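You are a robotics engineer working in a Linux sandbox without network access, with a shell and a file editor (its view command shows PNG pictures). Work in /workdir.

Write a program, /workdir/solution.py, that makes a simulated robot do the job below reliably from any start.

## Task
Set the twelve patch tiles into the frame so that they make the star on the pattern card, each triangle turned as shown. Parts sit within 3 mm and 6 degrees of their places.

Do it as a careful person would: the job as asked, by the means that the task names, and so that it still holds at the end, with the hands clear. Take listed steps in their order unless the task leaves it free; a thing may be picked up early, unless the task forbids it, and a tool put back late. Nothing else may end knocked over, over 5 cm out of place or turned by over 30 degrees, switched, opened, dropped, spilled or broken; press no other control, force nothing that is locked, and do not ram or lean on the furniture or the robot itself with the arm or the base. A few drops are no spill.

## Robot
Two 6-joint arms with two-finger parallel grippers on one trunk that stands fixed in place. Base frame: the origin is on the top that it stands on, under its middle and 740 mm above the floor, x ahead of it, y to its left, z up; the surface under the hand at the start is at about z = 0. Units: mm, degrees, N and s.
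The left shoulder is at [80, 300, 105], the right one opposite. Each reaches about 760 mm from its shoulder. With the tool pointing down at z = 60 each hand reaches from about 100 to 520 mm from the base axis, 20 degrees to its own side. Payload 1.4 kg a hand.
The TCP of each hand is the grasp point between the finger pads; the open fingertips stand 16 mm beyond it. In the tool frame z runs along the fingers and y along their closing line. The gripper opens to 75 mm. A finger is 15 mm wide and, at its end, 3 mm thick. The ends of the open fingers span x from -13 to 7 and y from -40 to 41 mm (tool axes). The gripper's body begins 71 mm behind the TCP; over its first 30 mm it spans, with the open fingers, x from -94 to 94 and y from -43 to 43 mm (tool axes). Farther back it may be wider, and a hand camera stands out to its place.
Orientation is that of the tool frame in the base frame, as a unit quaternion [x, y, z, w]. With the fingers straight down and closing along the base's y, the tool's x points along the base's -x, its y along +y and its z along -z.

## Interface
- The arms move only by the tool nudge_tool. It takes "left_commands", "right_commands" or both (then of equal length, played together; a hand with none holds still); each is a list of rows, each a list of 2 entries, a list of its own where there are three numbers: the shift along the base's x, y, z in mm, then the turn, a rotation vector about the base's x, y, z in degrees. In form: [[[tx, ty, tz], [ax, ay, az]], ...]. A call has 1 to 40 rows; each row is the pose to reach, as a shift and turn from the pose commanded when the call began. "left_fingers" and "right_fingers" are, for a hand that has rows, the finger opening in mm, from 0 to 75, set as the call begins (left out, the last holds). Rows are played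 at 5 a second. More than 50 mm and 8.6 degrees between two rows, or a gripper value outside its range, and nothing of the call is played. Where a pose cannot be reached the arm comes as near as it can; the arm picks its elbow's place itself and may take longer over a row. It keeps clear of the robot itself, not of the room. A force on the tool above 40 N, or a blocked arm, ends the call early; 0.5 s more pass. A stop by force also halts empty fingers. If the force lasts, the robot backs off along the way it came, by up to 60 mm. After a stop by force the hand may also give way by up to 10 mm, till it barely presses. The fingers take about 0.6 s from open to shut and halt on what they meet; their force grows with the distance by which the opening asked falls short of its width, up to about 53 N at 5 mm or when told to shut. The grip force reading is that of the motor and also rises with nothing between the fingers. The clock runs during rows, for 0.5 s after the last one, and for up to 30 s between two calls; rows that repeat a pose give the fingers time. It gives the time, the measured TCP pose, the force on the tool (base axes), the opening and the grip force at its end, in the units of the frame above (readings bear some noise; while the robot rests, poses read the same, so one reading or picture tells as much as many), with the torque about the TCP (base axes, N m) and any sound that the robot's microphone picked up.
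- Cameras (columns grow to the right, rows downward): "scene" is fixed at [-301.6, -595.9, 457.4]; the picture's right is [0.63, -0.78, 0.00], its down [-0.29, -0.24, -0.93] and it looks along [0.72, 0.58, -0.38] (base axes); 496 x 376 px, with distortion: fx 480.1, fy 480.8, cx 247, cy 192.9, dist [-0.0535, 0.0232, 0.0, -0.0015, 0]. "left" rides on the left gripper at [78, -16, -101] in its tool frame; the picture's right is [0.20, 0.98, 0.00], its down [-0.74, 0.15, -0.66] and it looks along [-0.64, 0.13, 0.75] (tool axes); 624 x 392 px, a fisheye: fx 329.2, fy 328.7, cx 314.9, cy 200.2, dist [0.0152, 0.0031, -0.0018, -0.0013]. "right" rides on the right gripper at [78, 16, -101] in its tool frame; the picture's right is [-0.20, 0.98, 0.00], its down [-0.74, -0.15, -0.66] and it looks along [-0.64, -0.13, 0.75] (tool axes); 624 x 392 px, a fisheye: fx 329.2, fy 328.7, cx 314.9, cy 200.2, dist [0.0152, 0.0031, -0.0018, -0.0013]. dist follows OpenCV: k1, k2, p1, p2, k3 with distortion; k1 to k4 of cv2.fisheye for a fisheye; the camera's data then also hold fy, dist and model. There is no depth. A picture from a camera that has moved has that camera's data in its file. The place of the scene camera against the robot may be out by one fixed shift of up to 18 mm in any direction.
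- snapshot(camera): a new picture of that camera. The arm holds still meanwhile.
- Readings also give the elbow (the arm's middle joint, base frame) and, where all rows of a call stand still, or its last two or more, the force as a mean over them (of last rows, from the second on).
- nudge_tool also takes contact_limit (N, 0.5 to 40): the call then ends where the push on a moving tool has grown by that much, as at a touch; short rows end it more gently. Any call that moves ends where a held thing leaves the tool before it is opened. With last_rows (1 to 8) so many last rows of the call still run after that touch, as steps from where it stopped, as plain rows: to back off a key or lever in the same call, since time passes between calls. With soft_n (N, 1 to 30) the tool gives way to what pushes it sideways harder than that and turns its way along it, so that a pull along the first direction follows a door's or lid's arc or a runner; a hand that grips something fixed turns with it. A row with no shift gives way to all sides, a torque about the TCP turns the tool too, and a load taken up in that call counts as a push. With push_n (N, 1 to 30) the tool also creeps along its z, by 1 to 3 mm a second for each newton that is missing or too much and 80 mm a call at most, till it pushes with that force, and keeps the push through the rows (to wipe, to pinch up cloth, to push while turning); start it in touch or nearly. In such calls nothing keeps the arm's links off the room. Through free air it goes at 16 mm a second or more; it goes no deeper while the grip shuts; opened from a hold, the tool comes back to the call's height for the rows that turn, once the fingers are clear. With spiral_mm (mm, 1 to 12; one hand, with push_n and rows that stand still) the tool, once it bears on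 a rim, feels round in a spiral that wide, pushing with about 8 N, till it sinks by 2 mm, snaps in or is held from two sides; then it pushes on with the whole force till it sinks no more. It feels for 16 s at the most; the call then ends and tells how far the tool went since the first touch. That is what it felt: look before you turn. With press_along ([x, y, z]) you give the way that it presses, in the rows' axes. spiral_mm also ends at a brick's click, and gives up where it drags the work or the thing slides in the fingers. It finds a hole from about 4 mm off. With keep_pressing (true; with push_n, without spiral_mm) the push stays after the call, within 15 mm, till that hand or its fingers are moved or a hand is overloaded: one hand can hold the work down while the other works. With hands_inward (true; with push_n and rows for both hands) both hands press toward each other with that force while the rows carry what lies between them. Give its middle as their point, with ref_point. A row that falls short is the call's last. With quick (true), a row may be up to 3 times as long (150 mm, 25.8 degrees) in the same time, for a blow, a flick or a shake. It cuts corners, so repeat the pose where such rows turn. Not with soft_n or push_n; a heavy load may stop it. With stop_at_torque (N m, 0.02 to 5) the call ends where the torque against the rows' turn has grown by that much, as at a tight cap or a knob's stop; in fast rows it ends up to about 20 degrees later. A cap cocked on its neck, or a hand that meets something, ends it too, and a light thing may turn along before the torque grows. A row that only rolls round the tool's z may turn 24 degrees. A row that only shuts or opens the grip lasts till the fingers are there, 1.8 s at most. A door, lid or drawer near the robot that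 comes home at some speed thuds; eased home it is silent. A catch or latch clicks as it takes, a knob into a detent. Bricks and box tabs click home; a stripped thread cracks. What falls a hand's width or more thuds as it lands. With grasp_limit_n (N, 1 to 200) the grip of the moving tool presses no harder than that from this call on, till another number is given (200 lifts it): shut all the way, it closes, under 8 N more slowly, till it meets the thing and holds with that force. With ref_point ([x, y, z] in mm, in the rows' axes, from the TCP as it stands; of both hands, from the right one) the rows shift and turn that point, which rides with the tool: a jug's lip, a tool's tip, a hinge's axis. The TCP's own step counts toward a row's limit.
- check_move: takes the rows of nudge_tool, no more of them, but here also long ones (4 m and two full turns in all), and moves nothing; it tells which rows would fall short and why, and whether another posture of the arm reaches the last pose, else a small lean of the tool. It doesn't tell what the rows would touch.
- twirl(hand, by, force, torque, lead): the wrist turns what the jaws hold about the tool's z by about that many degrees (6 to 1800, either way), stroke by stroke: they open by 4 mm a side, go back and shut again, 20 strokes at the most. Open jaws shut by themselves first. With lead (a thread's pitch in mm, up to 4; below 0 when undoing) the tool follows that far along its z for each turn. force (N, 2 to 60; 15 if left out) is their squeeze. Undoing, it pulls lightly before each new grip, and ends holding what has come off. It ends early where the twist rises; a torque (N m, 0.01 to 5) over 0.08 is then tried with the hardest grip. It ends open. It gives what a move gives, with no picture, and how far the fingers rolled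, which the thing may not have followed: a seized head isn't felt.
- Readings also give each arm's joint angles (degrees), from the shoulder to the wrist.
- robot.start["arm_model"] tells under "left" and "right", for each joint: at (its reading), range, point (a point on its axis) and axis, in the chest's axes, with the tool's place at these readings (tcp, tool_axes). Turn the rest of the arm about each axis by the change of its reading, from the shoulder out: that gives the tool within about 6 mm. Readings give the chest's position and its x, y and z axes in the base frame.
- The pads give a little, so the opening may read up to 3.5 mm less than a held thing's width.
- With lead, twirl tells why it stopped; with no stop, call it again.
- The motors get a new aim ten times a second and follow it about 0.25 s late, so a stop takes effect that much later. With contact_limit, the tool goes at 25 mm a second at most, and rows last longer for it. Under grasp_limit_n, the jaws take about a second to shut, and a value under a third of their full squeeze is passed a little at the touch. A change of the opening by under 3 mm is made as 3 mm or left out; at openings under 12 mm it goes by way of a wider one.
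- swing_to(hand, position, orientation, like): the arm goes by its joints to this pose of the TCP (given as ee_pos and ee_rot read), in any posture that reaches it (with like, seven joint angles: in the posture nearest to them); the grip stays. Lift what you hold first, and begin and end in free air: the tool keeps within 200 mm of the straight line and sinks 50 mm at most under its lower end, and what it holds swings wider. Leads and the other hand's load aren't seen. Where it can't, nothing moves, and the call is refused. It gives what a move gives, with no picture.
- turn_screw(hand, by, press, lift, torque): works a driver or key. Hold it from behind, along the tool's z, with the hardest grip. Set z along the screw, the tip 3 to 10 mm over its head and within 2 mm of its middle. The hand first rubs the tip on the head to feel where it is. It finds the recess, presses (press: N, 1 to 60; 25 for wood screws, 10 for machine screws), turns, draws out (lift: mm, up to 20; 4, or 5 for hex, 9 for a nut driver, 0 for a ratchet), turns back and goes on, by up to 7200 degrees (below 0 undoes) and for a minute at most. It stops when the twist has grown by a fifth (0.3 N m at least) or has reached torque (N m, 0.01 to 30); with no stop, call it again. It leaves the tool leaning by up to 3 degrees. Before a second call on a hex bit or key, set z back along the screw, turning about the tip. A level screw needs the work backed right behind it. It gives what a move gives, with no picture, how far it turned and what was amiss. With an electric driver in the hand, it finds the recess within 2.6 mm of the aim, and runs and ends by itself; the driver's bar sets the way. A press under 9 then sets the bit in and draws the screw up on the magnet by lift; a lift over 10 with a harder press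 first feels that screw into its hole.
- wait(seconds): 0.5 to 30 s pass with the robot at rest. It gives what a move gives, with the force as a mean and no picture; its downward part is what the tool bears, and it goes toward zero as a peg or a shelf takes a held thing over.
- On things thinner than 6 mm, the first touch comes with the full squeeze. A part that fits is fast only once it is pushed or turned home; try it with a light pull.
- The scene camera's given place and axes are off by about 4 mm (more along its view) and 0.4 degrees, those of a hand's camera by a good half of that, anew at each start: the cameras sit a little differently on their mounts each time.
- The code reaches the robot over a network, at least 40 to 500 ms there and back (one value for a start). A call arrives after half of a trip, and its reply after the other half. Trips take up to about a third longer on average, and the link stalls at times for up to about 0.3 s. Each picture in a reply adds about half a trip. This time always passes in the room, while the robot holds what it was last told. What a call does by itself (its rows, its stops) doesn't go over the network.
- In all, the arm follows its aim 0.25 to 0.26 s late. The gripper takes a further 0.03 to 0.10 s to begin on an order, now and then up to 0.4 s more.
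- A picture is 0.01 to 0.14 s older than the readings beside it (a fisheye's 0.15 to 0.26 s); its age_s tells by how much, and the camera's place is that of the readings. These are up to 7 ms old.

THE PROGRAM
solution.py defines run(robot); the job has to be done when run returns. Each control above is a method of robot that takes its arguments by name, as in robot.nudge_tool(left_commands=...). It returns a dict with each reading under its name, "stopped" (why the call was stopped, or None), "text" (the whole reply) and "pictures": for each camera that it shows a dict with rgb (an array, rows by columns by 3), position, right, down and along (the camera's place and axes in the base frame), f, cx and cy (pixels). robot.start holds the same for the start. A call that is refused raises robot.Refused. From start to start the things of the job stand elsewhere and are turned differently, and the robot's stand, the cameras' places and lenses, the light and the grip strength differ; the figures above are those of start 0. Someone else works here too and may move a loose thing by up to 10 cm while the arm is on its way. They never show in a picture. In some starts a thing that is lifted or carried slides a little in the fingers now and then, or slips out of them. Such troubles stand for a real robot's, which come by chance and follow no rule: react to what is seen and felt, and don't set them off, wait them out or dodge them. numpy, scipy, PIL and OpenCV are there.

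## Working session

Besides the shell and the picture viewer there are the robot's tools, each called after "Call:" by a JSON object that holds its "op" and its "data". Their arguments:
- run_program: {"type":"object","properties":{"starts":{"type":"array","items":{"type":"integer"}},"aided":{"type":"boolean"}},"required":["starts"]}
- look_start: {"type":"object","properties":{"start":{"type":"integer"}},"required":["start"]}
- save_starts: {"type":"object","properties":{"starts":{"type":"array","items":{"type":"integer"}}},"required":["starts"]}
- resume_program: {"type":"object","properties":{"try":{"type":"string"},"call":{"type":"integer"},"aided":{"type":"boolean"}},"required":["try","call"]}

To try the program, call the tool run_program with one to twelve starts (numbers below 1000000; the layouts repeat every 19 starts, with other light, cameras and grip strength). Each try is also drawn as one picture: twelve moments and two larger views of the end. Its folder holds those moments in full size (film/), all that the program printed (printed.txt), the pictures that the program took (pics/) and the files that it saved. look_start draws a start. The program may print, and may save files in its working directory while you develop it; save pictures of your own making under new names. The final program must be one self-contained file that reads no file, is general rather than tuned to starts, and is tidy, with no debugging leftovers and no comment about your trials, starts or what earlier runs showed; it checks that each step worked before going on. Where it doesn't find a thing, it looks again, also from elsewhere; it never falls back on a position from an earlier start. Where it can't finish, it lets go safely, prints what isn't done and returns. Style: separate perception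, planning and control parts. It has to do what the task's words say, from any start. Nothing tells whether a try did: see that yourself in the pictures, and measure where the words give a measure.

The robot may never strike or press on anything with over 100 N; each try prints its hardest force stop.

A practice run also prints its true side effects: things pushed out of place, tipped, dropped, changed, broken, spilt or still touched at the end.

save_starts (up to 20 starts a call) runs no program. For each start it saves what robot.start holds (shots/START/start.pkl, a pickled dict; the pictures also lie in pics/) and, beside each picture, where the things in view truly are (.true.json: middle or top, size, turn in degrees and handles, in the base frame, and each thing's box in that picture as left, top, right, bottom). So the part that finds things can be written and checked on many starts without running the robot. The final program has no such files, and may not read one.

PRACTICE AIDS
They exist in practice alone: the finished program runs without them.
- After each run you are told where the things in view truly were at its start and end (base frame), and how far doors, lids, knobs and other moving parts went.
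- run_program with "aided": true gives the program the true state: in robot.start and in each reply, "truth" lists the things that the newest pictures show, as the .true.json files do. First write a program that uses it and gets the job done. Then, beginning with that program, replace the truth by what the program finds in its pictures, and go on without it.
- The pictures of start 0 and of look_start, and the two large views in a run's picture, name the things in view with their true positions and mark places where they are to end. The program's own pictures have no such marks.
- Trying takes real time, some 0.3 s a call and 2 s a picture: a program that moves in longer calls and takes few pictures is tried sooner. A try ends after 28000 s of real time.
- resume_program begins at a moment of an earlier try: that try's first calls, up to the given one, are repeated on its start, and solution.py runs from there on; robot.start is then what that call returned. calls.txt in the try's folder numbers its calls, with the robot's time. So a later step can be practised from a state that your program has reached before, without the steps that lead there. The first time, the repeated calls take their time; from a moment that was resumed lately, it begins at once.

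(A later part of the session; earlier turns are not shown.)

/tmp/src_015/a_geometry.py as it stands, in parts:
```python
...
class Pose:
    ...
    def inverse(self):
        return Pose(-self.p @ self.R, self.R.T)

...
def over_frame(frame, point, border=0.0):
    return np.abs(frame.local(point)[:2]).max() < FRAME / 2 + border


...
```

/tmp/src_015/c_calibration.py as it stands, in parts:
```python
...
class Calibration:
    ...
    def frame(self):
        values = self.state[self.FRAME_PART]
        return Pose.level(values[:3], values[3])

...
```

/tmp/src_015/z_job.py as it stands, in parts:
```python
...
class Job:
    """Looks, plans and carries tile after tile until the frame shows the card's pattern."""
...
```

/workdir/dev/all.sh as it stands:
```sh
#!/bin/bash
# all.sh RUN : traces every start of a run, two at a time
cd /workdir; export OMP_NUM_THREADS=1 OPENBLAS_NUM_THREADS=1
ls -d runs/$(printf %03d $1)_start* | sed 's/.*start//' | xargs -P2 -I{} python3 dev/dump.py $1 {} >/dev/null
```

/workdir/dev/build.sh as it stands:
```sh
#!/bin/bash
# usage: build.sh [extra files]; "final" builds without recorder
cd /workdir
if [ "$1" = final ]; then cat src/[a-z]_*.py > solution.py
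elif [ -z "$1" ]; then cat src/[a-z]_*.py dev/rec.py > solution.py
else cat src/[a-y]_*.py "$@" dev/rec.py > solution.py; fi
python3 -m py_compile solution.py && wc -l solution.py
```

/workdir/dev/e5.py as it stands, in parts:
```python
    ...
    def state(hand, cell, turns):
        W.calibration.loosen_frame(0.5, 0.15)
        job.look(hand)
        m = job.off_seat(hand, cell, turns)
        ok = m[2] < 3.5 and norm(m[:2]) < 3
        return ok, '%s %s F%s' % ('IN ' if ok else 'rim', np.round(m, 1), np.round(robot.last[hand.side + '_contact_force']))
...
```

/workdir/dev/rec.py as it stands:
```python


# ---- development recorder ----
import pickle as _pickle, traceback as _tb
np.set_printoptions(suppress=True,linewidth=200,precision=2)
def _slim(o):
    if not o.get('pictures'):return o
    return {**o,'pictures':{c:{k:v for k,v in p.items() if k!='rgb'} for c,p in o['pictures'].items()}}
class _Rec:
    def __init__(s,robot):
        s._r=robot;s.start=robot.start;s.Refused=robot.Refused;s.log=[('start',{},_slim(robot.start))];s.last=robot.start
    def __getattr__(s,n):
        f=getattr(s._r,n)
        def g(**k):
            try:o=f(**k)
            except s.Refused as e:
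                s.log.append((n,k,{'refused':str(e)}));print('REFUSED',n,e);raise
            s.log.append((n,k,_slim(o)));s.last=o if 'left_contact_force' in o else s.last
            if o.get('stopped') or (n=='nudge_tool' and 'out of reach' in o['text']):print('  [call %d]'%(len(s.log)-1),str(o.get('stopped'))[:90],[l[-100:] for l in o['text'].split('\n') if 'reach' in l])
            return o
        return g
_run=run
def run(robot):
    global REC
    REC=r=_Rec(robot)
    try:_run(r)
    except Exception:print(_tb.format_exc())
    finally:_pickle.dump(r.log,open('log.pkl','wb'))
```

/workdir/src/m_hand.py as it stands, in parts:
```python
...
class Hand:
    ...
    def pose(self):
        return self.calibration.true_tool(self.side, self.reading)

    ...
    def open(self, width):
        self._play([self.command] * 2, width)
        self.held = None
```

Call:
{"op": "run_program", "data": {"starts": [132,136,171,126,158,176,143,29]}}

```text
start 132: the program ran to its end; ended at 497 s after 272 calls; force stops 0; side effects: none; picture: runs/020_start132/film.png
truly, at the start (base frame, mm): red patch tile middle [488.0, -251.0, 18.0], turned 27.0 degrees; blue patch tile middle [466.0, -427.0, 18.0], turned -19.0 degrees; blue patch tile middle [449.0, 123.0, 18.0], turned 158.0 degrees; red patch tile middle [272.0, 176.0, 18.0], turned 42.0 degrees; blue patch tile middle [359.0, -431.0, 18.0], turned -175.0 degrees; red patch tile middle [478.0, 297.0, 18.0], turned 59.0 degrees; blue patch tile middle [292.0, -266.0, 18.0], turned -79.0 degrees; blue patch tile middle [198.0, -350.0, 18.0], turned -143.0 degrees; red patch tile middle [222.0, -256.0, 18.0], turned -2.0 degrees; blue patch tile middle [359.0, 155.0, 18.0], turned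 131.0 degrees; blue patch tile middle [349.0, 305.0, 18.0], turned -146.0 degrees; patch frame middle [345.0, -70.0, 23.0], turned -90.0 degrees; pin box middle [395.0, -415.0, -105.0], turned -96.0 degrees; purple work board middle [345.0, -70.0, 4.0], turned -90.0 degrees; teal work board middle [300.0, -415.0, -118.0], turned -90.0 degrees; star pattern card middle [635.0, -70.0, 133.0], turned -90.0 degrees
truly, at the end (base frame, mm): red patch tile middle [375.0, -100.0, 28.0], turned 0.0 degrees; blue patch tile middle [435.0, -100.0, 28.0], turned 1.0 degrees; blue patch tile middle [255.0, -100.0, 28.0], turned 90.0 degrees; red patch tile middle [315.0, -40.0, 28.0], turned -180.0 degrees; blue patch tile middle [375.0, -160.0, 28.0], turned -180.0 degrees; blue patch tile middle [435.0, -40.0, 28.0], turned -90.0 degrees; red patch tile middle [375.0, -40.0, 28.0], turned 90.0 degrees; blue patch tile middle [315.0, -160.0, 28.0], turned -90.0 degrees; blue patch tile middle [255.0, -40.0, 28.0], turned -180.0 degrees; red patch tile middle [315.0, -100.0, 28.0], turned -89.0 degrees; blue patch tile middle [315.0, 20.0, 28.0], turned 0.0 degrees; blue patch tile middle [375.0, 20.0, 28.0], turned 90.0 degrees; teal work board middle [300.0, -415.0, -118.0], turned -90.0 degrees; pin box middle [395.0, -415.0, -105.0], turned -96.0 degrees; patch frame middle [345.0, -70.0, 23.0], turned -90.0 degrees; purple work board middle [345.0, -70.0, 4.0], turned -90.0 degrees
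  [call 142] None [" as the arm can: row 3 (row 3: the arm would meet the robot's body; short by 9.0 mm and 0.0 degrees)"]
All twelve tiles sit in the frame as the card shows.

start 136: the program ran to its end; ended at 499 s after 248 calls; force stops 0; side effects: none; picture: runs/020_start136/film.png
truly, at the start (base frame, mm): red patch tile middle [435.0, -249.0, 18.0], turned 115.0 degrees; blue patch tile middle [437.0, -396.0, 18.0], turned 132.0 degrees; blue patch tile middle [380.0, 125.0, 18.0], turned -179.0 degrees; red patch tile middle [442.0, 297.0, 18.0], turned 78.0 degrees; blue patch tile middle [282.0, 294.0, 18.0], turned 58.0 degrees; blue patch tile middle [306.0, -353.0, 18.0], turned 155.0 degrees; red patch tile middle [364.0, 240.0, 18.0], turned -105.0 degrees; blue patch tile middle [352.0, -446.0, 18.0], turned 27.0 degrees; blue patch tile middle [233.0, -389.0, 18.0], turned -68.0 degrees; blue patch tile middle [192.0, 158.0, 18.0], turned -46.0 degrees; blue patch tile middle [202.0, 267.0, 18.0], turned -8.0 degrees; patch frame middle [295.0, -70.0, 23.0], turned -90.0 degrees; purple work board middle [295.0, -70.0, 4.0], turned -90.0 degrees; teal work board middle [250.0, -415.0, -118.0], turned -90.0 degrees; star pattern card middle [582.0, -38.0, 133.0], turned -91.0 degrees
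truly, at the end (base frame, mm): red patch tile middle [325.0, -100.0, 28.0], turned 0.0 degrees; blue patch tile middle [385.0, -40.0, 28.0], turned -90.0 degrees; blue patch tile middle [205.0, -100.0, 28.0], turned 90.0 degrees; red patch tile middle [325.0, -40.0, 28.0], turned 90.0 degrees; blue patch tile middle [205.0, -40.0, 28.0], turned -180.0 degrees; blue patch tile middle [265.0, -160.0, 28.0], turned -90.0 degrees; red patch tile middle [265.0, -40.0, 28.0], turned 180.0 degrees; blue patch tile middle [325.0, -160.0, 28.0], turned 180.0 degrees; blue patch tile middle [385.0, -100.0, 28.0], turned 0.0 degrees; red patch tile middle [265.0, -100.0, 28.0], turned -90.0 degrees; blue patch tile middle [265.0, 20.0, 28.0], turned 0.0 degrees; blue patch tile middle [325.0, 20.0, 28.0], turned 90.0 degrees; teal work board middle [250.0, -415.0, -118.0], turned -90.0 degrees; patch frame middle [295.0, -70.0, 23.0], turned -90.0 degrees; purple work board middle [295.0, -70.0, 4.0], turned -90.0 degrees; star pattern card middle [582.0, -38.0, 133.0], turned -91.0 degrees
All twelve tiles sit in the frame as the card shows.

start 171: the program ran to its end; ended at 468 s after 256 calls; force stops 0; side effects: none; picture: runs/020_start171/film.png
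truly, at the start (base frame, mm): red patch tile middle [430.0, -165.0, 18.0], turned -83.0 degrees; blue patch tile middle [470.0, -252.0, 18.0], turned -166.0 degrees; blue patch tile middle [457.0, 234.0, 18.0], turned 158.0 degrees; red patch tile middle [265.0, 210.0, 18.0], turned -176.0 degrees; blue patch tile middle [339.0, 236.0, 18.0], turned 176.0 degrees; blue patch tile middle [301.0, -321.0, 18.0], turned -81.0 degrees; red patch tile middle [289.0, 335.0, 18.0], turned 135.0 degrees; blue patch tile middle [378.0, -351.0, 18.0], turned 102.0 degrees; blue patch tile middle [201.0, -309.0, 18.0], turned 178.0 degrees; red patch tile middle [495.0, -323.0, 18.0], turned -80.0 degrees; blue patch tile middle [411.0, 389.0, 18.0], turned -91.0 degrees; blue patch tile middle [299.0, 411.0, 18.0], turned -31.0 degrees; label feeder middle [331.0, 360.0, -84.0], turned -90.0 degrees; patch frame middle [345.0, 30.0, 23.0], turned -90.0 degrees; purple work board middle [345.0, 30.0, 4.0], turned -90.0 degrees; star pattern card middle [626.0, -26.0, 133.0], turned -91.0 degrees
truly, at the end (base frame, mm): red patch tile middle [315.0, 0.0, 28.0], turned -90.0 degrees; blue patch tile middle [375.0, -60.0, 28.0], turned 180.0 degrees; blue patch tile middle [255.0, 60.0, 28.0], turned -180.0 degrees; red patch tile middle [315.0, 60.0, 28.0], turned -180.0 degrees; blue patch tile middle [375.0, 120.0, 28.0], turned 90.0 degrees; blue patch tile middle [435.0, 0.0, 28.0], turned 0.0 degrees; red patch tile middle [375.0, 60.0, 28.0], turned 90.0 degrees; blue patch tile middle [315.0, -60.0, 28.0], turned -90.0 degrees; blue patch tile middle [255.0, 0.0, 28.0], turned 90.0 degrees; red patch tile middle [375.0, 0.0, 28.0], turned 0.0 degrees; blue patch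 tile middle [435.0, 60.0, 28.0], turned -90.0 degrees; blue patch tile middle [315.0, 120.0, 28.0], turned 0.0 degrees; label feeder middle [331.0, 360.0, -84.0], turned -90.0 degrees; patch frame middle [345.0, 30.0, 23.0], turned -90.0 degrees; purple work board middle [345.0, 30.0, 4.0], turned -90.0 degrees; grooved post middle [371.0, 404.0, -278.0], turned -82.0 degrees
All twelve tiles sit in the frame as the card shows.

start 126: the program ran to its end; ended at 477 s after 246 calls; force stops 0; side effects: none; picture: runs/020_start126/film.png
truly, at the start (base frame, mm): red patch tile middle [467.0, -151.0, 18.0], turned -72.0 degrees; blue patch tile middle [408.0, -320.0, 18.0], turned -143.0 degrees; blue patch tile middle [430.0, 225.0, 18.0], turned -179.0 degrees; red patch tile middle [258.0, 347.0, 18.0], turned 123.0 degrees; blue patch tile middle [209.0, 212.0, 18.0], turned 81.0 degrees; blue patch tile middle [216.0, -228.0, 18.0], turned -173.0 degrees; red patch tile middle [449.0, 293.0, 18.0], turned -29.0 degrees; blue patch tile middle [315.0, -192.0, 18.0], turned -82.0 degrees; blue patch tile middle [211.0, -334.0, 18.0], turned 174.0 degrees; red patch tile middle [330.0, -288.0, 18.0], turned -140.0 degrees; blue patch tile middle [340.0, 225.0, 18.0], turned -173.0 degrees; blue patch tile middle [390.0, 377.0, 18.0], turned -136.0 degrees; label feeder middle [331.0, 360.0, -84.0], turned -90.0 degrees; patch frame middle [345.0, 30.0, 23.0], turned -90.0 degrees; purple work board middle [345.0, 30.0, 4.0], turned -90.0 degrees; star pattern card middle [629.0, 8.0, 133.0], turned -93.0 degrees
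truly, at the end (base frame, mm): red patch tile middle [375.0, 0.0, 28.0], turned 0.0 degrees; blue patch tile middle [435.0, 0.0, 28.0], turned 0.0 degrees; blue patch tile middle [315.0, 120.0, 28.0], turned 0.0 degrees; red patch tile middle [375.0, 60.0, 28.0], turned 90.0 degrees; blue patch tile middle [375.0, 120.0, 28.0], turned 91.0 degrees; blue patch tile middle [375.0, -60.0, 28.0], turned 180.0 degrees; red patch tile middle [315.0, 60.0, 28.0], turned 180.0 degrees; blue patch tile middle [315.0, -60.0, 28.0], turned -90.0 degrees; blue patch tile middle [255.0, 0.0, 28.0], turned 90.0 degrees; red patch tile middle [315.0, 0.0, 28.0], turned -90.0 degrees; blue patch tile middle [255.0, 60.0, 28.0], turned -180.0 degrees; blue patch tile middle [435.0, 60.0, 28.0], turned -90.0 degrees; label feeder middle [331.0, 360.0, -84.0], turned -90.0 degrees; patch frame middle [345.0, 30.0, 23.0], turned -90.0 degrees; purple work board middle [345.0, 30.0, 4.0], turned -90.0 degrees; grooved post middle [371.0, 404.0, -278.0], turned -82.0 degrees
All twelve tiles sit in the frame as the card shows.

start 158: the program ran to its end; ended at 528 s after 242 calls; force stops 0; side effects: none; picture: runs/020_start158/film.png
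truly, at the start (base frame, mm): red patch tile middle [394.0, -199.0, 18.0], turned 78.0 degrees; blue patch tile middle [431.0, -379.0, 18.0], turned 96.0 degrees; blue patch tile middle [381.0, 185.0, 18.0], turned -179.0 degrees; red patch tile middle [342.0, 284.0, 18.0], turned -87.0 degrees; blue patch tile middle [387.0, 350.0, 18.0], turned 77.0 degrees; blue patch tile middle [274.0, -286.0, 18.0], turned 67.0 degrees; red patch tile middle [460.0, 299.0, 15.0], turned 111.0 degrees; blue patch tile middle [414.0, -280.0, 18.0], turned -137.0 degrees; blue patch tile middle [172.0, -394.0, 18.0], turned 150.0 degrees; red patch tile middle [360.0, -398.0, 18.0], turned 14.0 degrees; blue patch tile middle [291.0, 212.0, 18.0], turned -103.0 degrees; blue patch tile middle [243.0, 323.0, 18.0], turned -88.0 degrees; teal work board middle [250.0, -365.0, -118.0], turned -90.0 degrees; patch frame middle [295.0, -20.0, 23.0], turned -90.0 degrees; purple work board middle [295.0, -20.0, 4.0], turned -90.0 degrees; star pattern card middle [573.0, -3.0, 133.0], turned -90.0 degrees
truly, at the end (base frame, mm): red patch tile middle [325.0, -50.0, 28.0], turned 0.0 degrees; blue patch tile middle [205.0, -50.0, 28.0], turned 90.0 degrees; blue patch tile middle [385.0, 10.0, 28.0], turned -89.0 degrees; red patch tile middle [265.0, -50.0, 28.0], turned -90.0 degrees; blue patch tile middle [265.0, 70.0, 28.0], turned 0.0 degrees; blue patch tile middle [325.0, -110.0, 28.0], turned 180.0 degrees; red patch tile middle [325.0, 10.0, 28.0], turned 89.0 degrees; blue patch tile middle [385.0, -50.0, 28.0], turned 0.0 degrees; blue patch tile middle [265.0, -110.0, 28.0], turned -90.0 degrees; red patch tile middle [265.0, 10.0, 28.0], turned -180.0 degrees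; blue patch tile middle [325.0, 70.0, 28.0], turned 89.0 degrees; blue patch tile middle [205.0, 10.0, 28.0], turned -180.0 degrees; teal work board middle [250.0, -365.0, -118.0], turned -90.0 degrees; patch frame middle [295.0, -20.0, 23.0], turned -90.0 degrees; purple work board middle [295.0, -20.0, 4.0], turned -90.0 degrees; star pattern card middle [573.0, -3.0, 133.0], turned -90.0 degrees
All twelve tiles sit in the frame as the card shows.

start 176: the program ran to its end; ended at 444 s after 249 calls; force stops 0; side effects: none; picture: runs/020_start176/film.png
truly, at the start (base frame, mm): red patch tile middle [478.0, -257.0, 18.0], turned 29.0 degrees; blue patch tile middle [497.0, -389.0, 18.0], turned -124.0 degrees; blue patch tile middle [449.0, 107.0, 18.0], turned -94.0 degrees; red patch tile middle [261.0, 295.0, 18.0], turned 34.0 degrees; blue patch tile middle [250.0, 125.0, 18.0], turned -91.0 degrees; blue patch tile middle [391.0, -444.0, 18.0], turned 71.0 degrees; red patch tile middle [380.0, 234.0, 18.0], turned 23.0 degrees; blue patch tile middle [241.0, -281.0, 18.0], turned -38.0 degrees; blue patch tile middle [225.0, -420.0, 18.0], turned -61.0 degrees; red patch tile middle [361.0, -329.0, 18.0], turned 15.0 degrees; blue patch tile middle [319.0, 109.0, 18.0], turned -69.0 degrees; blue patch tile middle [268.0, 211.0, 18.0], turned -174.0 degrees; patch frame middle [345.0, -70.0, 23.0], turned -90.0 degrees; purple work board middle [345.0, -70.0, 4.0], turned -90.0 degrees; star pattern card middle [641.0, -94.0, 133.0], turned -90.0 degrees
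truly, at the end (base frame, mm): red patch tile middle [315.0, -100.0, 28.0], turned -90.0 degrees; blue patch tile middle [435.0, -40.0, 28.0], turned -90.0 degrees; blue patch tile middle [255.0, -40.0, 28.0], turned 180.0 degrees; red patch tile middle [315.0, -40.0, 28.0], turned 179.0 degrees; blue patch tile middle [315.0, 20.0, 28.0], turned 0.0 degrees; blue patch tile middle [375.0, -160.0, 28.0], turned -180.0 degrees; red patch tile middle [375.0, -40.0, 28.0], turned 90.0 degrees; blue patch tile middle [435.0, -100.0, 28.0], turned 0.0 degrees; blue patch tile middle [315.0, -160.0, 28.0], turned -90.0 degrees; red patch tile middle [375.0, -100.0, 28.0], turned 0.0 degrees; blue patch tile middle [255.0, -100.0, 28.0], turned 90.0 degrees; blue patch tile middle [375.0, 20.0, 28.0], turned 90.0 degrees; patch frame middle [345.0, -70.0, 23.0], turned -90.0 degrees; purple work board middle [345.0, -70.0, 4.0], turned -90.0 degrees; star pattern card middle [641.0, -94.0, 133.0], turned -90.0 degrees
All twelve tiles sit in the frame as the card shows.

start 143: the program ran to its end; ended at 474 s after 245 calls; force stops 0; side effects: none; picture: runs/020_start143/film.png
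truly, at the start (base frame, mm): red patch tile middle [467.0, -223.0, 18.0], turned -9.0 degrees; blue patch tile middle [370.0, -293.0, 18.0], turned 150.0 degrees; blue patch tile middle [441.0, 151.0, 18.0], turned 97.0 degrees; red patch tile middle [401.0, 362.0, 18.0], turned 104.0 degrees; blue patch tile middle [179.0, -218.0, 15.0], turned 25.0 degrees; red patch tile middle [284.0, 330.0, 18.0], turned 79.0 degrees; blue patch tile middle [348.0, -211.0, 18.0], turned -180.0 degrees; blue patch tile middle [209.0, -370.0, 18.0], turned 81.0 degrees; red patch tile middle [324.0, -388.0, 18.0], turned -83.0 degrees; blue patch tile middle [463.0, 287.0, 18.0], turned 23.0 degrees; blue patch tile middle [322.0, 194.0, 18.0], turned 39.0 degrees; patch frame middle [345.0, -20.0, 23.0], turned -90.0 degrees; purple work board middle [345.0, -20.0, 4.0], turned -90.0 degrees; star pattern card middle [631.0, 70.0, 133.0], turned -93.0 degrees
truly, at the end (base frame, mm): red patch tile middle [375.0, -50.0, 28.0], turned 0.0 degrees; blue patch tile middle [255.0, -50.0, 28.0], turned 90.0 degrees; blue patch tile middle [375.0, 70.0, 28.0], turned 90.0 degrees; red patch tile middle [375.0, 10.0, 28.0], turned 90.0 degrees; blue patch tile middle [255.0, 10.0, 28.0], turned -180.0 degrees; blue patch tile middle [435.0, -50.0, 28.0], turned 0.0 degrees; red patch tile middle [315.0, 10.0, 28.0], turned -180.0 degrees; blue patch tile middle [375.0, -110.0, 28.0], turned 180.0 degrees; blue patch tile middle [315.0, -110.0, 28.0], turned -90.0 degrees; red patch tile middle [315.0, -50.0, 28.0], turned -90.0 degrees; blue patch tile middle [435.0, 10.0, 28.0], turned -91.0 degrees; blue patch tile middle [315.0, 70.0, 28.0], turned -1.0 degrees; patch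 frame middle [345.0, -20.0, 23.0], turned -90.0 degrees; purple work board middle [345.0, -20.0, 4.0], turned -90.0 degrees; star pattern card middle [631.0, 70.0, 133.0], turned -93.0 degrees
All twelve tiles sit in the frame as the card shows.

start 29: the program ran to its end; ended at 478 s after 259 calls; force stops 0; side effects: none; picture: runs/020_start29/film.png
truly, at the start (base frame, mm): red patch tile middle [467.0, -223.0, 18.0], turned -9.0 degrees; blue patch tile middle [370.0, -293.0, 18.0], turned 150.0 degrees; blue patch tile middle [441.0, 151.0, 18.0], turned 97.0 degrees; red patch tile middle [401.0, 362.0, 18.0], turned 104.0 degrees; blue patch tile middle [186.0, 195.0, 17.0], turned 25.0 degrees; blue patch tile middle [179.0, -218.0, 15.0], turned 25.0 degrees; red patch tile middle [284.0, 330.0, 18.0], turned 79.0 degrees; blue patch tile middle [348.0, -211.0, 18.0], turned -180.0 degrees; blue patch tile middle [209.0, -370.0, 18.0], turned 81.0 degrees; red patch tile middle [324.0, -388.0, 18.0], turned -83.0 degrees; blue patch tile middle [463.0, 287.0, 18.0], turned 23.0 degrees; blue patch tile middle [322.0, 194.0, 18.0], turned 39.0 degrees; label feeder middle [331.0, 310.0, -84.0], turned -90.0 degrees; patch frame middle [345.0, -20.0, 23.0], turned -90.0 degrees; purple work board middle [345.0, -20.0, 4.0], turned -90.0 degrees; star pattern card middle [631.0, 70.0, 133.0], turned -93.0 degrees
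truly, at the end (base frame, mm): red patch tile middle [374.0, -51.0, 28.0], turned 0.0 degrees; blue patch tile middle [375.0, -110.0, 28.0], turned 180.0 degrees; blue patch tile middle [375.0, 70.0, 28.0], turned 89.0 degrees; red patch tile middle [315.0, 10.0, 28.0], turned -179.0 degrees; blue patch tile middle [255.0, 10.0, 28.0], turned -180.0 degrees; blue patch tile middle [435.0, -50.0, 28.0], turned 0.0 degrees; red patch tile middle [375.0, 10.0, 28.0], turned 90.0 degrees; blue patch tile middle [255.0, -50.0, 28.0], turned 90.0 degrees; blue patch tile middle [315.0, -110.0, 28.0], turned -90.0 degrees; red patch tile middle [315.0, -50.0, 28.0], turned -90.0 degrees; blue patch tile middle [435.0, 10.0, 28.0], turned -90.0 degrees; blue patch tile middle [315.0, 70.0, 28.0], turned -1.0 degrees; label feeder middle [331.0, 310.0, -84.0], turned -90.0 degrees; patch frame middle [345.0, -20.0, 23.0], turned -90.0 degrees; purple work board middle [345.0, -20.0, 4.0], turned -90.0 degrees; grooved post middle [371.0, 354.0, -278.0], turned -82.0 degrees
All twelve tiles sit in the frame as the card shows.
```

```bash
cd /workdir && timeout 570 dev/all.sh 20; for s in 132 136 171 126 158 176 143 29; do echo "== $s  moves $(grep -c MOVE /tmp/trace_20_$s.txt) heldNone $(grep -c 'held None' /tmp/trace_20_$s.txt)"; grep -v ' look \|shut\|pick True\|insert True\|find_frame True\|read_card\|MOVE' /tmp/trace_20_$s.txt | cut -c1-120 | tr '\n' ';'; echo; done
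```

```text
== 132  moves 14 heldNone 0
   6   survey;  21   survey; 118   sight_tile False; 119   close_on False; 122   pick False; 145   pick False; 146   cannot follow; 147   cannot follow; 148   cannot follow; 149   cannot follow; 150   cannot follow; 271   inspect True;
== 136  moves 12 heldNone 0
   6   survey;  21   survey;  77   cannot follow; 247   inspect True;
== 171  moves 12 heldNone 0
   6   survey;  21   survey; 255   inspect True;
== 126  moves 12 heldNone 0
   6   survey;  21   survey; 245   inspect True;
== 158  moves 12 heldNone 0
   6   survey;  21   survey; 241   inspect True;
== 176  moves 12 heldNone 0
   6   survey;  21   survey; 248   inspect True;
== 143  moves 12 heldNone 0
   6   survey;  21   survey; 213   cannot follow; 244   inspect True;
== 29  moves 12 heldNone 0
   6   survey;  21   survey; 226   cannot follow; 258   inspect True;
```

```bash
cd /workdir && export OMP_NUM_THREADS=1 OPENBLAS_NUM_THREADS=1; sed -n '/^ 11[0-9] MOVE/,/^ 16[0-9]/p' /tmp/trace_20_132.txt | cut -c1-190; python3 - <<'EOF'
import pickle,numpy as np
L=pickle.load(open('/workdir/runs/020_start132/log.pkl','rb'))
for i in range(114,123):
    n,k,o=L[i]
    if n=='nudge_tool':print(i,n,len(k.get('right_commands',k.get('left_commands'))),o['right_ee_pos'],o['right_contact_force'],o['right_gripper_width'],[l for l in o['text'].split('\n') if 'ound' in l or 'hear' in l])
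    else:print(i,n)
EOF
```

```text
 114 MOVE right red [ 213.6 -260.7   26.2] yaw 178 tilt 0.7 None -> (1, 1) 1 pitch 0
 116     look r 142_right [ 213.7 -263.8   79.8] frame True 189/202 s1.2 seen 1 known 12 open 7  F [0.9 1.9 0.4]
 118     look r 144_right [ 211.8 -262.3   31.6] frame True 91/94 s1.3 seen 1 known 12 open 7  F [ 0.2 -0.9  1. ]
 118   sight_tile False
 119     shut 0.0
 119   close_on False
 122     look r 149_right [ 212.5 -262.6   77.6] frame True 191/202 s1.1 seen 1 known 12 open 7  F [ 0.2  1.  -1.1]
 122   pick False
 123 MOVE right red [ 275.6 -329.4   25.7] yaw -176 tilt 2.1 None -> (1, 1) 1 pitch 0
 125     look r 152_right [ 277.7 -334.6   77.8] frame True 77/78 s1.2 seen 3 known 12 open 7  F [-1.2  0.  -1.4]
 127     look r 154_right [ 273.9 -329.2   33.2] frame True 46/48 s0.9 seen 2 known 12 open 7  F [ 0.1 -0.2  1.1]
 128     shut 42.7
 129   pick True
 131     look r 159_right [ 308.7 -107.4   76.9] frame True 264/271 s1.2 seen 3 known 11 open 7 held[-0.4 -0.4  6.6] rel[ 1.  -1.8 33.5 -0.   0.3 -0. ] F [-0.9 -0.2 -0.3]
 133     look r 161_right [ 307.2 -104.3   56.5] frame True 259/272 s1.2 seen 4 known 11 open 7 held[-0.4 -0.4  6.7] rel[-0.5  1.3 13.   0.2  0.3 -0. ] F [ 0.9 -0.9  0.5]
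 135     look r 164_right [ 308.2 -106.3   44. ] frame True 224/247 s1.7 seen 4 known 11 open 7 held[-0.2 -0.3  6.5] rel[ 0.2 -0.3  0.6 -0.   0.4  0.1] F [-0.9  0.9  1.7]
 135   insert True
 138     look r 167_right [ 307.1 -106.8   72.9] frame True 271/290 s1.5 seen 5 known 12 open 6  F [-0.3 -0.2 -0.9]
 139 MOVE right blue [ 188.2 -353.6   26.7] yaw 36 tilt 0.5 None -> (0, 1) 3 pitch 0
 141     look r 171_right [ 192.  -350.9   78.8] frame False 0/3 seen 1 known 12 open 6  F [1.9 0.2 0.6]
 145     look r 175_right [ 190.8 -351.8   76.9] frame False 0/4 seen 1 known 12 open 6  F [-0.3 -2.  -1.1]
 145   pick False
 146   cannot follow
 147   cannot follow
 148   cannot follow
 149   cannot follow
 150   cannot follow
 151 MOVE right blue [ 189.1 -353.    27.1] yaw 37 tilt 1.3 None -> (0, 2) 0 pitch 15
 153     look r 184_right [ 201.3 -343.5   79.7] frame True 185/197 s1.7 seen 1 known 12 open 6  F [-1.6 -1.  -0.3]
 155     look r 186_right [ 190.7 -351.9   37.2] frame True 104/107 s1.8 seen 1 known 12 open 6  F [-0.5  1.2  1.3]
 156     shut 42.7
 157   pick True
 159     look r 190_right [253.4 -46.8  81.2] frame True 218/221 s2.0 seen 2 known 11 open 6 held[-0.2 -0.1 10.6] rel[ 2.1 -1.7 34.1 -0.1 -1.4  0. ] F [-2.2 -1.7  0. ]
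 161     look r 193_right [252.1 -44.5  58.5] frame True 204/216 s0.8 seen 3 known 11 open 6 held[-0.7 -0.1 11.1] rel[ 0.8  0.5 10.9  0.  -1.2 -0.3] F [1.5 1.5 0.1]
114 check_move
115 nudge_tool 10 [218.3, -252.7, 81.5] [0.9, 1.9, 0.4] 65.8 []
116 snapshot
117 nudge_tool 7 [216.4, -250.6, 33.5] [0.2, -0.9, 1.0] 65.8 []
118 snapshot
119 nudge_tool 1 [216.5, -250.8, 33.3] [0.7, 0.9, 0.6] 0.0 []
120 nudge_tool 2 [216.5, -251.0, 33.3] [-0.3, 0.0, -0.9] 66.1 []
121 nudge_tool 5 [217.2, -251.4, 79.3] [0.2, 1.0, -1.1] 66.1 []
122 snapshot
```

```bash
cd /workdir && export OMP_NUM_THREADS=1 OPENBLAS_NUM_THREADS=1; cat dev/t32.py; for k in "15 28" "15 22" "15 26" "15 31" "20 158" "20 136" "20 171"; do echo "== $k"; python3 dev/t32.py $k | tail -4 | cut -c1-160; done
```

```text
"""clearance of the hand from the true card along the executed moves"""
import sys;sys.path.insert(0,'/workdir/dev')
from replay import *
import json
run,start=int(sys.argv[1]),sys.argv[2]
d=folder(run,start);R=Fake(d);M=program(d)
C=[t for f in glob.glob('/workdir/shots/%d/pics/*.true.json'%(int(start)%19)) for t in json.load(open(f))['things'] if 'pattern card' in t['name']][0]
foot=M.Pose.level([*C['centre'][:2],0],C['yaw']+90)@M.Pose([-96.5,0,0],M.turn(-60*M.Y))
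box=foot@M.Pose([153,0,0])
H=getattr(M,"HAND_OUTLINE",None) if hasattr(M,"HAND_OUTLINE") else M.HAND_CORNERS;P=np.vstack([H]+[H[i]+t*(H[j]-H[i]) for i in range(len(H)) for j in range(i) if (np.abs(H[i]-H[j])>1e-6).sum()==1 for t in np.linspace(0,1,12)])
def before(h,commands,*a,**k):
    ps=[h.calibration.poses_at(h.side,h.arm.solve([c]))[0] for c in commands]
    dist=[M.box_distance(p.place(P),box,(306,420,4)) for p in ps];m=[x.min() for x in dist];i=int(np.argmin(m))
    if m[i]<25:print(R.i+1,h.side,'row',i,'of',len(m),'dist %.1f'%m[i],ps[i].p,'point',P[dist[i].argmin()],'model %.1f'%job.world.card.clearance(ps[i].place(H)).min() if job.world.card else '')
wrap_method(M.Hand,'_play',lambda *a,**k:None,before)
job=M.Job(R)
if len(sys.argv)>3:R.stop=int(sys.argv[3])
try:job.work()
except End:pass
c=job.world.card.pose;print('card est in true foot axes',foot.local(c.p),M.turn_vector(foot.R.T@c.R),'frame',job.world.frame.p)
== 15 28
276 right row 5 of 7 dist 21.4 [ 441.7 -282.6   36.8] point [-94.  43. -71.] model 18.1
278 right row 0 of 2 dist 21.4 [ 441.7 -282.6   36.8] point [-94.  43. -71.] model 18.1
279 right row 0 of 1 dist 21.4 [ 441.6 -282.5   36.9] point [-94.  43. -71.] model 18.1
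card est in true foot axes [155.1 -62.5   3.3] [-0.1 -0.6 -1.1] frame [285.9 -22.7   8.5]
== 15 22
== 15 26
card est in true foot axes [152.2 -65.7   0.8] [-0.8 -0.9 -2.6] frame [301.3 -16.3   7.8]
== 15 31
card est in true foot axes [158.9 -61.6  -3.8] [-0.1 -0.2  0.1] frame [350.5  29.7   7.8]
== 20 158
== 20 136
== 20 171
card est in true foot axes [155.9 -57.3   3.5] [-0.4 -0.1 -0.7] frame [344.6  35.    8.3]Traceback (most recent call last):
  File "/workdir/dev/t32.py", line 7, in <module>
    C=[t for f in glob.glob('/workdir/shots/%d/pics/*.true.json'%(int(start)%19)) for t in json.load(open(f))['things'] if 'pattern card' in t['name']][0]
      ~~~~~~~~~~~~~~~~~~~~~~~~~~~~~~~~~~~~~~~~~~~~~~~~~~~~~~~~~~~~~~~~~~~~~~~~~~~~~~~~~~~~~~~~~~~~~~~~~~~~~~~~~~~~~~~~~~~~~~~~~~~~~~~~~~~~~~~~~~~~~~~~~^^^
IndexError: list index out of range
Traceback (most recent call last):
  File "/workdir/dev/t32.py", line 7, in <module>
    C=[t for f in glob.glob('/workdir/shots/%d/pics/*.true.json'%(int(start)%19)) for t in json.load(open(f))['things'] if 'pattern card' in t['name']][0]
      ~~~~~~~~~~~~~~~~~~~~~~~~~~~~~~~~~~~~~~~~~~~~~~~~~~~~~~~~~~~~~~~~~~~~~~~~~~~~~~~~~~~~~~~~~~~~~~~~~~~~~~~~~~~~~~~~~~~~~~~~~~~~~~~~~~~~~~~~~~~~~~~~~^^^
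IndexError: list index out of range
Traceback (most recent call last):
  File "/workdir/dev/t32.py", line 7, in <module>
    C=[t for f in glob.glob('/workdir/shots/%d/pics/*.true.json'%(int(start)%19)) for t in json.load(open(f))['things'] if 'pattern card' in t['name']][0]
      ~~~~~~~~~~~~~~~~~~~~~~~~~~~~~~~~~~~~~~~~~~~~~~~~~~~~~~~~~~~~~~~~~~~~~~~~~~~~~~~~~~~~~~~~~~~~~~~~~~~~~~~~~~~~~~~~~~~~~~~~~~~~~~~~~~~~~~~~~~~~~~~~~^^^
IndexError: list index out of range
```

```bash
cd /workdir && cat > dev/e7.py <<'EOF'


# experiment: the belief about the frame is shifted, as if someone had moved the frame
_carry, _pick = Job.carry, Job.pick
_rng, _count = None, 0
def _jolt(self):
    cal = self.world.calibration
    before = cal.frame
    a, r = _rng.uniform(0, 2 * np.pi), _rng.uniform(15, 100)
    d = np.array([r * np.cos(a) * 0.5, r * np.sin(a), 0, _rng.uniform(-20, 20)])
    cal.state[cal.FRAME_PART] += d
    for tile in self.world.tiles:
        if over_frame(before, tile.pose.p):
            tile.pose = cal.frame @ before.inverse() @ tile.pose
    print('JOLT at call', len(REC.log) - 1, d)
def _jolting_carry(self, move):
    global _rng, _count
    if _rng is None:
        _rng = np.random.default_rng(int(abs(self.world.frame.p[0]) * 100) % 1000)
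    _count += 1
    if _count in (2, 8):
        _jolt(self)
    return _carry(self, move)
def _jolting_pick(self, hand, move):
    r = _pick(self, hand, move)
    if _count in (5, 11):
        _jolt(self)
    return r
Job.carry, Job.pick = _jolting_carry, _jolting_pick
EOF
dev/build.sh src/z_job.py dev/e7.py
```

```text
1654 solution.py
```

Call:
{"op": "run_program", "data": {"starts": [1,4,9], "aided": true}}

```text
start 1: the program ran to its end; ended at 822 s after 463 calls; force stops 0; side effects: none; picture: runs/021_start1/film.png
truly, at the start (base frame, mm): red patch tile middle [433.0, -177.0, 18.0], turned -27.0 degrees; blue patch tile middle [391.0, -342.0, 18.0], turned -162.0 degrees; blue patch tile middle [409.0, 210.0, 18.0], turned 55.0 degrees; red patch tile middle [466.0, 319.0, 18.0], turned 158.0 degrees; blue patch tile middle [250.0, 225.0, 18.0], turned -91.0 degrees; blue patch tile middle [490.0, -275.0, 18.0], turned 142.0 degrees; red patch tile middle [321.0, 391.0, 18.0], turned 14.0 degrees; blue patch tile middle [208.0, -181.0, 18.0], turned -41.0 degrees; blue patch tile middle [186.0, -303.0, 17.0], turned 93.0 degrees; red patch tile middle [304.0, -323.0, 18.0], turned 88.0 degrees; blue patch tile middle [183.0, 269.0, 16.0], turned 102.0 degrees; blue patch tile middle [324.0, 213.0, 18.0], turned -18.0 degrees; teal work board middle [300.0, -315.0, -118.0], turned -90.0 degrees; patch frame middle [345.0, 30.0, 23.0], turned -90.0 degrees; purple work board middle [345.0, 30.0, 4.0], turned -90.0 degrees; star pattern card middle [625.0, 37.0, 133.0], turned -93.0 degrees
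truly, at the end (base frame, mm): red patch tile middle [375.0, 0.0, 28.0], turned 0.0 degrees; blue patch tile middle [315.0, -60.0, 28.0], turned -90.0 degrees; blue patch tile middle [435.0, 0.0, 28.0], turned 0.0 degrees; red patch tile middle [375.0, 60.0, 28.0], turned 90.0 degrees; blue patch tile middle [435.0, 60.0, 28.0], turned -90.0 degrees; blue patch tile middle [375.0, -60.0, 28.0], turned 180.0 degrees; red patch tile middle [315.0, 60.0, 28.0], turned 180.0 degrees; blue patch tile middle [375.0, 120.0, 28.0], turned 90.0 degrees; blue patch tile middle [255.0, 0.0, 28.0], turned 90.0 degrees; red patch tile middle [314.0, 0.0, 28.0], turned -90.0 degrees; blue patch tile middle [255.0, 60.0, 28.0], turned 180.0 degrees; blue patch tile middle [315.0, 120.0, 28.0], turned 0.0 degrees; teal work board middle [300.0, -315.0, -118.0], turned -90.0 degrees; patch frame middle [345.0, 30.0, 23.0], turned -90.0 degrees; purple work board middle [345.0, 30.0, 4.0], turned -90.0 degrees
JOLT at call 46 [ 25.21 -76.46   0.     7.98]
JOLT at call 100 [-29.84 -63.97   0.    13.72]
JOLT at call 150 [ 5.27 67.54  0.   16.88]
JOLT at call 243 [30.23 25.86  0.   -9.59]
  [call 361] None [" as the arm can: row 3 (row 3: the arm would meet the robot's body; short by 2.0 mm and 7.0 degrees)"]
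All twelve tiles sit in the frame as the card shows.

start 4: the program ran to its end; ended at 983 s after 445 calls; force stops 0; side effects: none; picture: runs/021_start4/film.png
truly, at the start (base frame, mm): red patch tile middle [380.0, -165.0, 18.0], turned -83.0 degrees; blue patch tile middle [455.0, -275.0, 16.0], turned 124.0 degrees; blue patch tile middle [393.0, 220.0, 18.0], turned 166.0 degrees; red patch tile middle [205.0, 360.0, 18.0], turned 75.0 degrees; blue patch tile middle [182.0, 289.0, 18.0], turned -114.0 degrees; blue patch tile middle [279.0, -142.0, 18.0], turned -83.0 degrees; red patch tile middle [453.0, 333.0, 17.0], turned -28.0 degrees; blue patch tile middle [170.0, -143.0, 18.0], turned -106.0 degrees; blue patch tile middle [170.0, -345.0, 18.0], turned -83.0 degrees; red patch tile middle [302.0, -263.0, 18.0], turned 108.0 degrees; blue patch tile middle [381.0, 407.0, 18.0], turned -153.0 degrees; blue patch tile middle [276.0, 357.0, 18.0], turned -20.0 degrees; patch frame middle [295.0, 30.0, 23.0], turned -90.0 degrees; purple work board middle [295.0, 30.0, 4.0], turned -90.0 degrees; star pattern card middle [571.0, -12.0, 133.0], turned -89.0 degrees
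truly, at the end (base frame, mm): red patch tile middle [265.0, 61.0, 28.0], turned 180.0 degrees; blue patch tile middle [326.0, -60.0, 28.0], turned 180.0 degrees; blue patch tile middle [386.0, 60.0, 28.0], turned -90.0 degrees; red patch tile middle [265.0, 0.0, 28.0], turned -90.0 degrees; blue patch tile middle [206.0, 60.0, 28.0], turned -180.0 degrees; blue patch tile middle [386.0, 0.0, 28.0], turned 0.0 degrees; red patch tile middle [325.0, 0.0, 28.0], turned 0.0 degrees; blue patch tile middle [266.0, -60.0, 28.0], turned -90.0 degrees; blue patch tile middle [206.0, 0.0, 28.0], turned 90.0 degrees; red patch tile middle [325.0, 61.0, 28.0], turned 90.0 degrees; blue patch tile middle [325.0, 120.0, 28.0], turned 90.0 degrees; blue patch tile middle [266.0, 121.0, 28.0], turned 0.0 degrees; patch frame middle [295.0, 30.0, 23.0], turned -90.0 degrees; purple work board middle [295.0, 30.0, 4.0], turned -90.0 degrees; star pattern card middle [571.0, -12.0, 133.0], turned -89.0 degrees
JOLT at call 45 [ -0.4  -17.86   0.   -19.56]
JOLT at call 95 [26.52 33.34  0.   15.23]
  [call 130] None [" as the arm can: row 3 (row 3: the arm would meet the robot's body; short by 9.0 mm and 1.0 degrees)"]
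JOLT at call 134 [-33.99  17.11   0.    14.65]
JOLT at call 197 [ 19.75 -28.19   0.     9.11]
  [call 397] None [" as the arm can: row 3 (row 3: the arm would meet the robot's body; short by 6.0 mm and 0.0 degrees)"]
All twelve tiles sit in the frame as the card shows.

start 9: the program ran to its end; ended at 872 s after 490 calls; force stops 0; side effects: none; picture: runs/021_start9/film.png
truly, at the start (base frame, mm): red patch tile middle [384.0, -195.0, 18.0], turned -56.0 degrees; blue patch tile middle [373.0, -281.0, 18.0], turned 111.0 degrees; blue patch tile middle [424.0, 154.0, 18.0], turned 26.0 degrees; red patch tile middle [213.0, 329.0, 18.0], turned -37.0 degrees; blue patch tile middle [165.0, 192.0, 18.0], turned -25.0 degrees; blue patch tile middle [453.0, -278.0, 17.0], turned -173.0 degrees; red patch tile middle [461.0, 295.0, 15.0], turned -126.0 degrees; blue patch tile middle [274.0, -370.0, 18.0], turned -78.0 degrees; blue patch tile middle [194.0, -355.0, 18.0], turned 91.0 degrees; red patch tile middle [212.0, -213.0, 18.0], turned 69.0 degrees; blue patch tile middle [340.0, 343.0, 18.0], turned 73.0 degrees; blue patch tile middle [283.0, 175.0, 18.0], turned 108.0 degrees; label feeder middle [281.0, 310.0, -84.0], turned -90.0 degrees; patch frame middle [295.0, -20.0, 23.0], turned -90.0 degrees; purple work board middle [295.0, -20.0, 4.0], turned -90.0 degrees; star pattern card middle [582.0, -23.0, 133.0], turned -91.0 degrees
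truly, at the end (base frame, mm): red patch tile middle [325.0, -50.0, 28.0], turned 0.0 degrees; blue patch tile middle [205.0, -50.0, 28.0], turned 90.0 degrees; blue patch tile middle [385.0, 10.0, 28.0], turned -90.0 degrees; red patch tile middle [265.0, 10.0, 28.0], turned -180.0 degrees; blue patch tile middle [325.0, 70.0, 28.0], turned 90.0 degrees; blue patch tile middle [326.0, -110.0, 28.0], turned -180.0 degrees; red patch tile middle [265.0, -50.0, 28.0], turned -90.0 degrees; blue patch tile middle [386.0, -50.0, 28.0], turned 0.0 degrees; blue patch tile middle [265.0, -110.0, 28.0], turned -90.0 degrees; red patch tile middle [325.0, 10.0, 28.0], turned 90.0 degrees; blue patch tile middle [265.0, 70.0, 28.0], turned 0.0 degrees; blue patch tile middle [205.0, 10.0, 28.0], turned 180.0 degrees; label feeder middle [281.0, 310.0, -84.0], turned -90.0 degrees; patch frame middle [295.0, -20.0, 23.0], turned -90.0 degrees; purple work board middle [295.0, -20.0, 4.0], turned -90.0 degrees; grooved post middle [406.0, 356.0, -278.0], turned -95.0 degrees
JOLT at call 46 [-33.58  50.32   0.    -7.18]
JOLT at call 109 [ 1.61 36.43  0.   -8.45]
JOLT at call 154 [  3.42 -27.95   0.     1.76]
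JOLT at call 218 [  0.22 -23.5    0.    17.1 ]
All twelve tiles sit in the frame as the card shows.
```

```bash
cd /workdir && timeout 570 dev/all.sh 21; grep -v ' look \|shut\|pick True\|insert True\|find_frame True\|read_card' /tmp/trace_21_9.txt | cut -c1-130 | head -70
```

```text
   6   survey
  21   survey
  28 MOVE right blue [ 265.  -372.1   26.8] yaw 101 tilt 0.4 None -> (3, 1) 2 pitch 0
  46 MOVE right red [ 375.9 -198.3   26.9] yaw 123 tilt 0.7 None -> (2, 1) 2 pitch 0
  68 MOVE right red [ 202.3 -216.7   25.5] yaw -112 tilt 0.8 None -> (2, 2) 3 pitch 0
  86 MOVE right blue [ 180.4 -356.9   28.2] yaw -97 tilt 5.7 None -> (1, 0) 1 pitch 0
 103 MOVE right blue [ 444.7 -283.3   26.3] yaw 5 tilt 20.5 None -> (2, 0) 0 pitch 25
 117   insert False
 117   lay_down
 124 MOVE left red [320.6   5.4  36.7] yaw -91 tilt 0.4 None -> (2, 2) 3 pitch 0
 147 MOVE right blue [ 274.2 -151.9   37.1] yaw 98 tilt 0.9 None -> (3, 1) 2 pitch 0
 149   sight_tile False
 149   pick False
 149   survey
 153   survey
 154 MOVE right blue [ 446.8 -287.4   24.9] yaw 5 tilt 18.5 None -> (2, 0) 0 pitch 25
 168   insert False
 168   lay_down
 174 MOVE right blue [378.4 -55.8  37.8] yaw 179 tilt 0.5 None -> (3, 1) 2 pitch 0
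 189   insert False
 189   lay_down
 195 MOVE right blue [376.8 -55.1  40.6] yaw 179 tilt 9.9 None -> (3, 1) 2 pitch 10
 211 MOVE right blue [ 447.  -284.3   25.2] yaw 5 tilt 18.5 None -> (2, 0) 0 pitch 25
 226   insert False
 226   lay_down
 232 MOVE right blue [376.8 -54.6  37.7] yaw 180 tilt 0.4 None -> (2, 0) 0 pitch 10
 248   insert False
 248   lay_down
 255 MOVE right blue [377.3 -55.7  37.7] yaw 179 tilt 0.1 None -> (3, 1) 2 pitch 10
 269   insert False
 269   lay_down
 275 MOVE right blue [377.2 -54.7  41.2] yaw 179 tilt 10.0 None -> (3, 1) 2 pitch 10
 290   insert False
 290   lay_down
 296 MOVE right blue [ 258.5 -112.5   37. ] yaw 90 tilt 0.8 None -> (2, 0) 0 pitch 0
 298   sight_tile False
 298   pick False
 299 MOVE right blue [370.2 -56.3  40. ] yaw 162 tilt 10.7 None -> (3, 1) 2 pitch 10
 301   sight_tile False
 301   pick False
 302 MOVE right blue [376.3 -54.9  40. ] yaw 180 tilt 9.9 None -> (3, 1) 2 pitch 10
 318 MOVE right blue [ 446.8 -285.9   25.7] yaw 5 tilt 18.4 None -> (2, 0) 0 pitch 25
 340 MOVE right blue [ 360.5 -284.8   27. ] yaw -71 tilt 1.4 None -> (0, 1) 3 pitch 0
 357 MOVE left blue [418.1 147.2  27. ] yaw -154 tilt 0.2 None -> (3, 2) 1 pitch 10
 387 MOVE left blue [163.6 196.4  27.9] yaw 153 tilt 0.7 None -> (2, 3) 3 pitch 0
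 406 MOVE left blue [334.6 338.1  27. ] yaw -108 tilt 3.0 None -> (1, 3) 2 pitch 0
 423 MOVE left red [206.1 326.3  27. ] yaw 142 tilt 0.4 None -> (1, 2) 0 pitch 0
 440 MOVE left red [456.2 291.   21.8] yaw 53 tilt 12.4 None -> (1, 1) 1 pitch 10
 456 MOVE left blue [276.2 171.7  26.9] yaw -73 tilt 0.7 None -> (0, 2) 0 pitch 0
 489   inspect True
```

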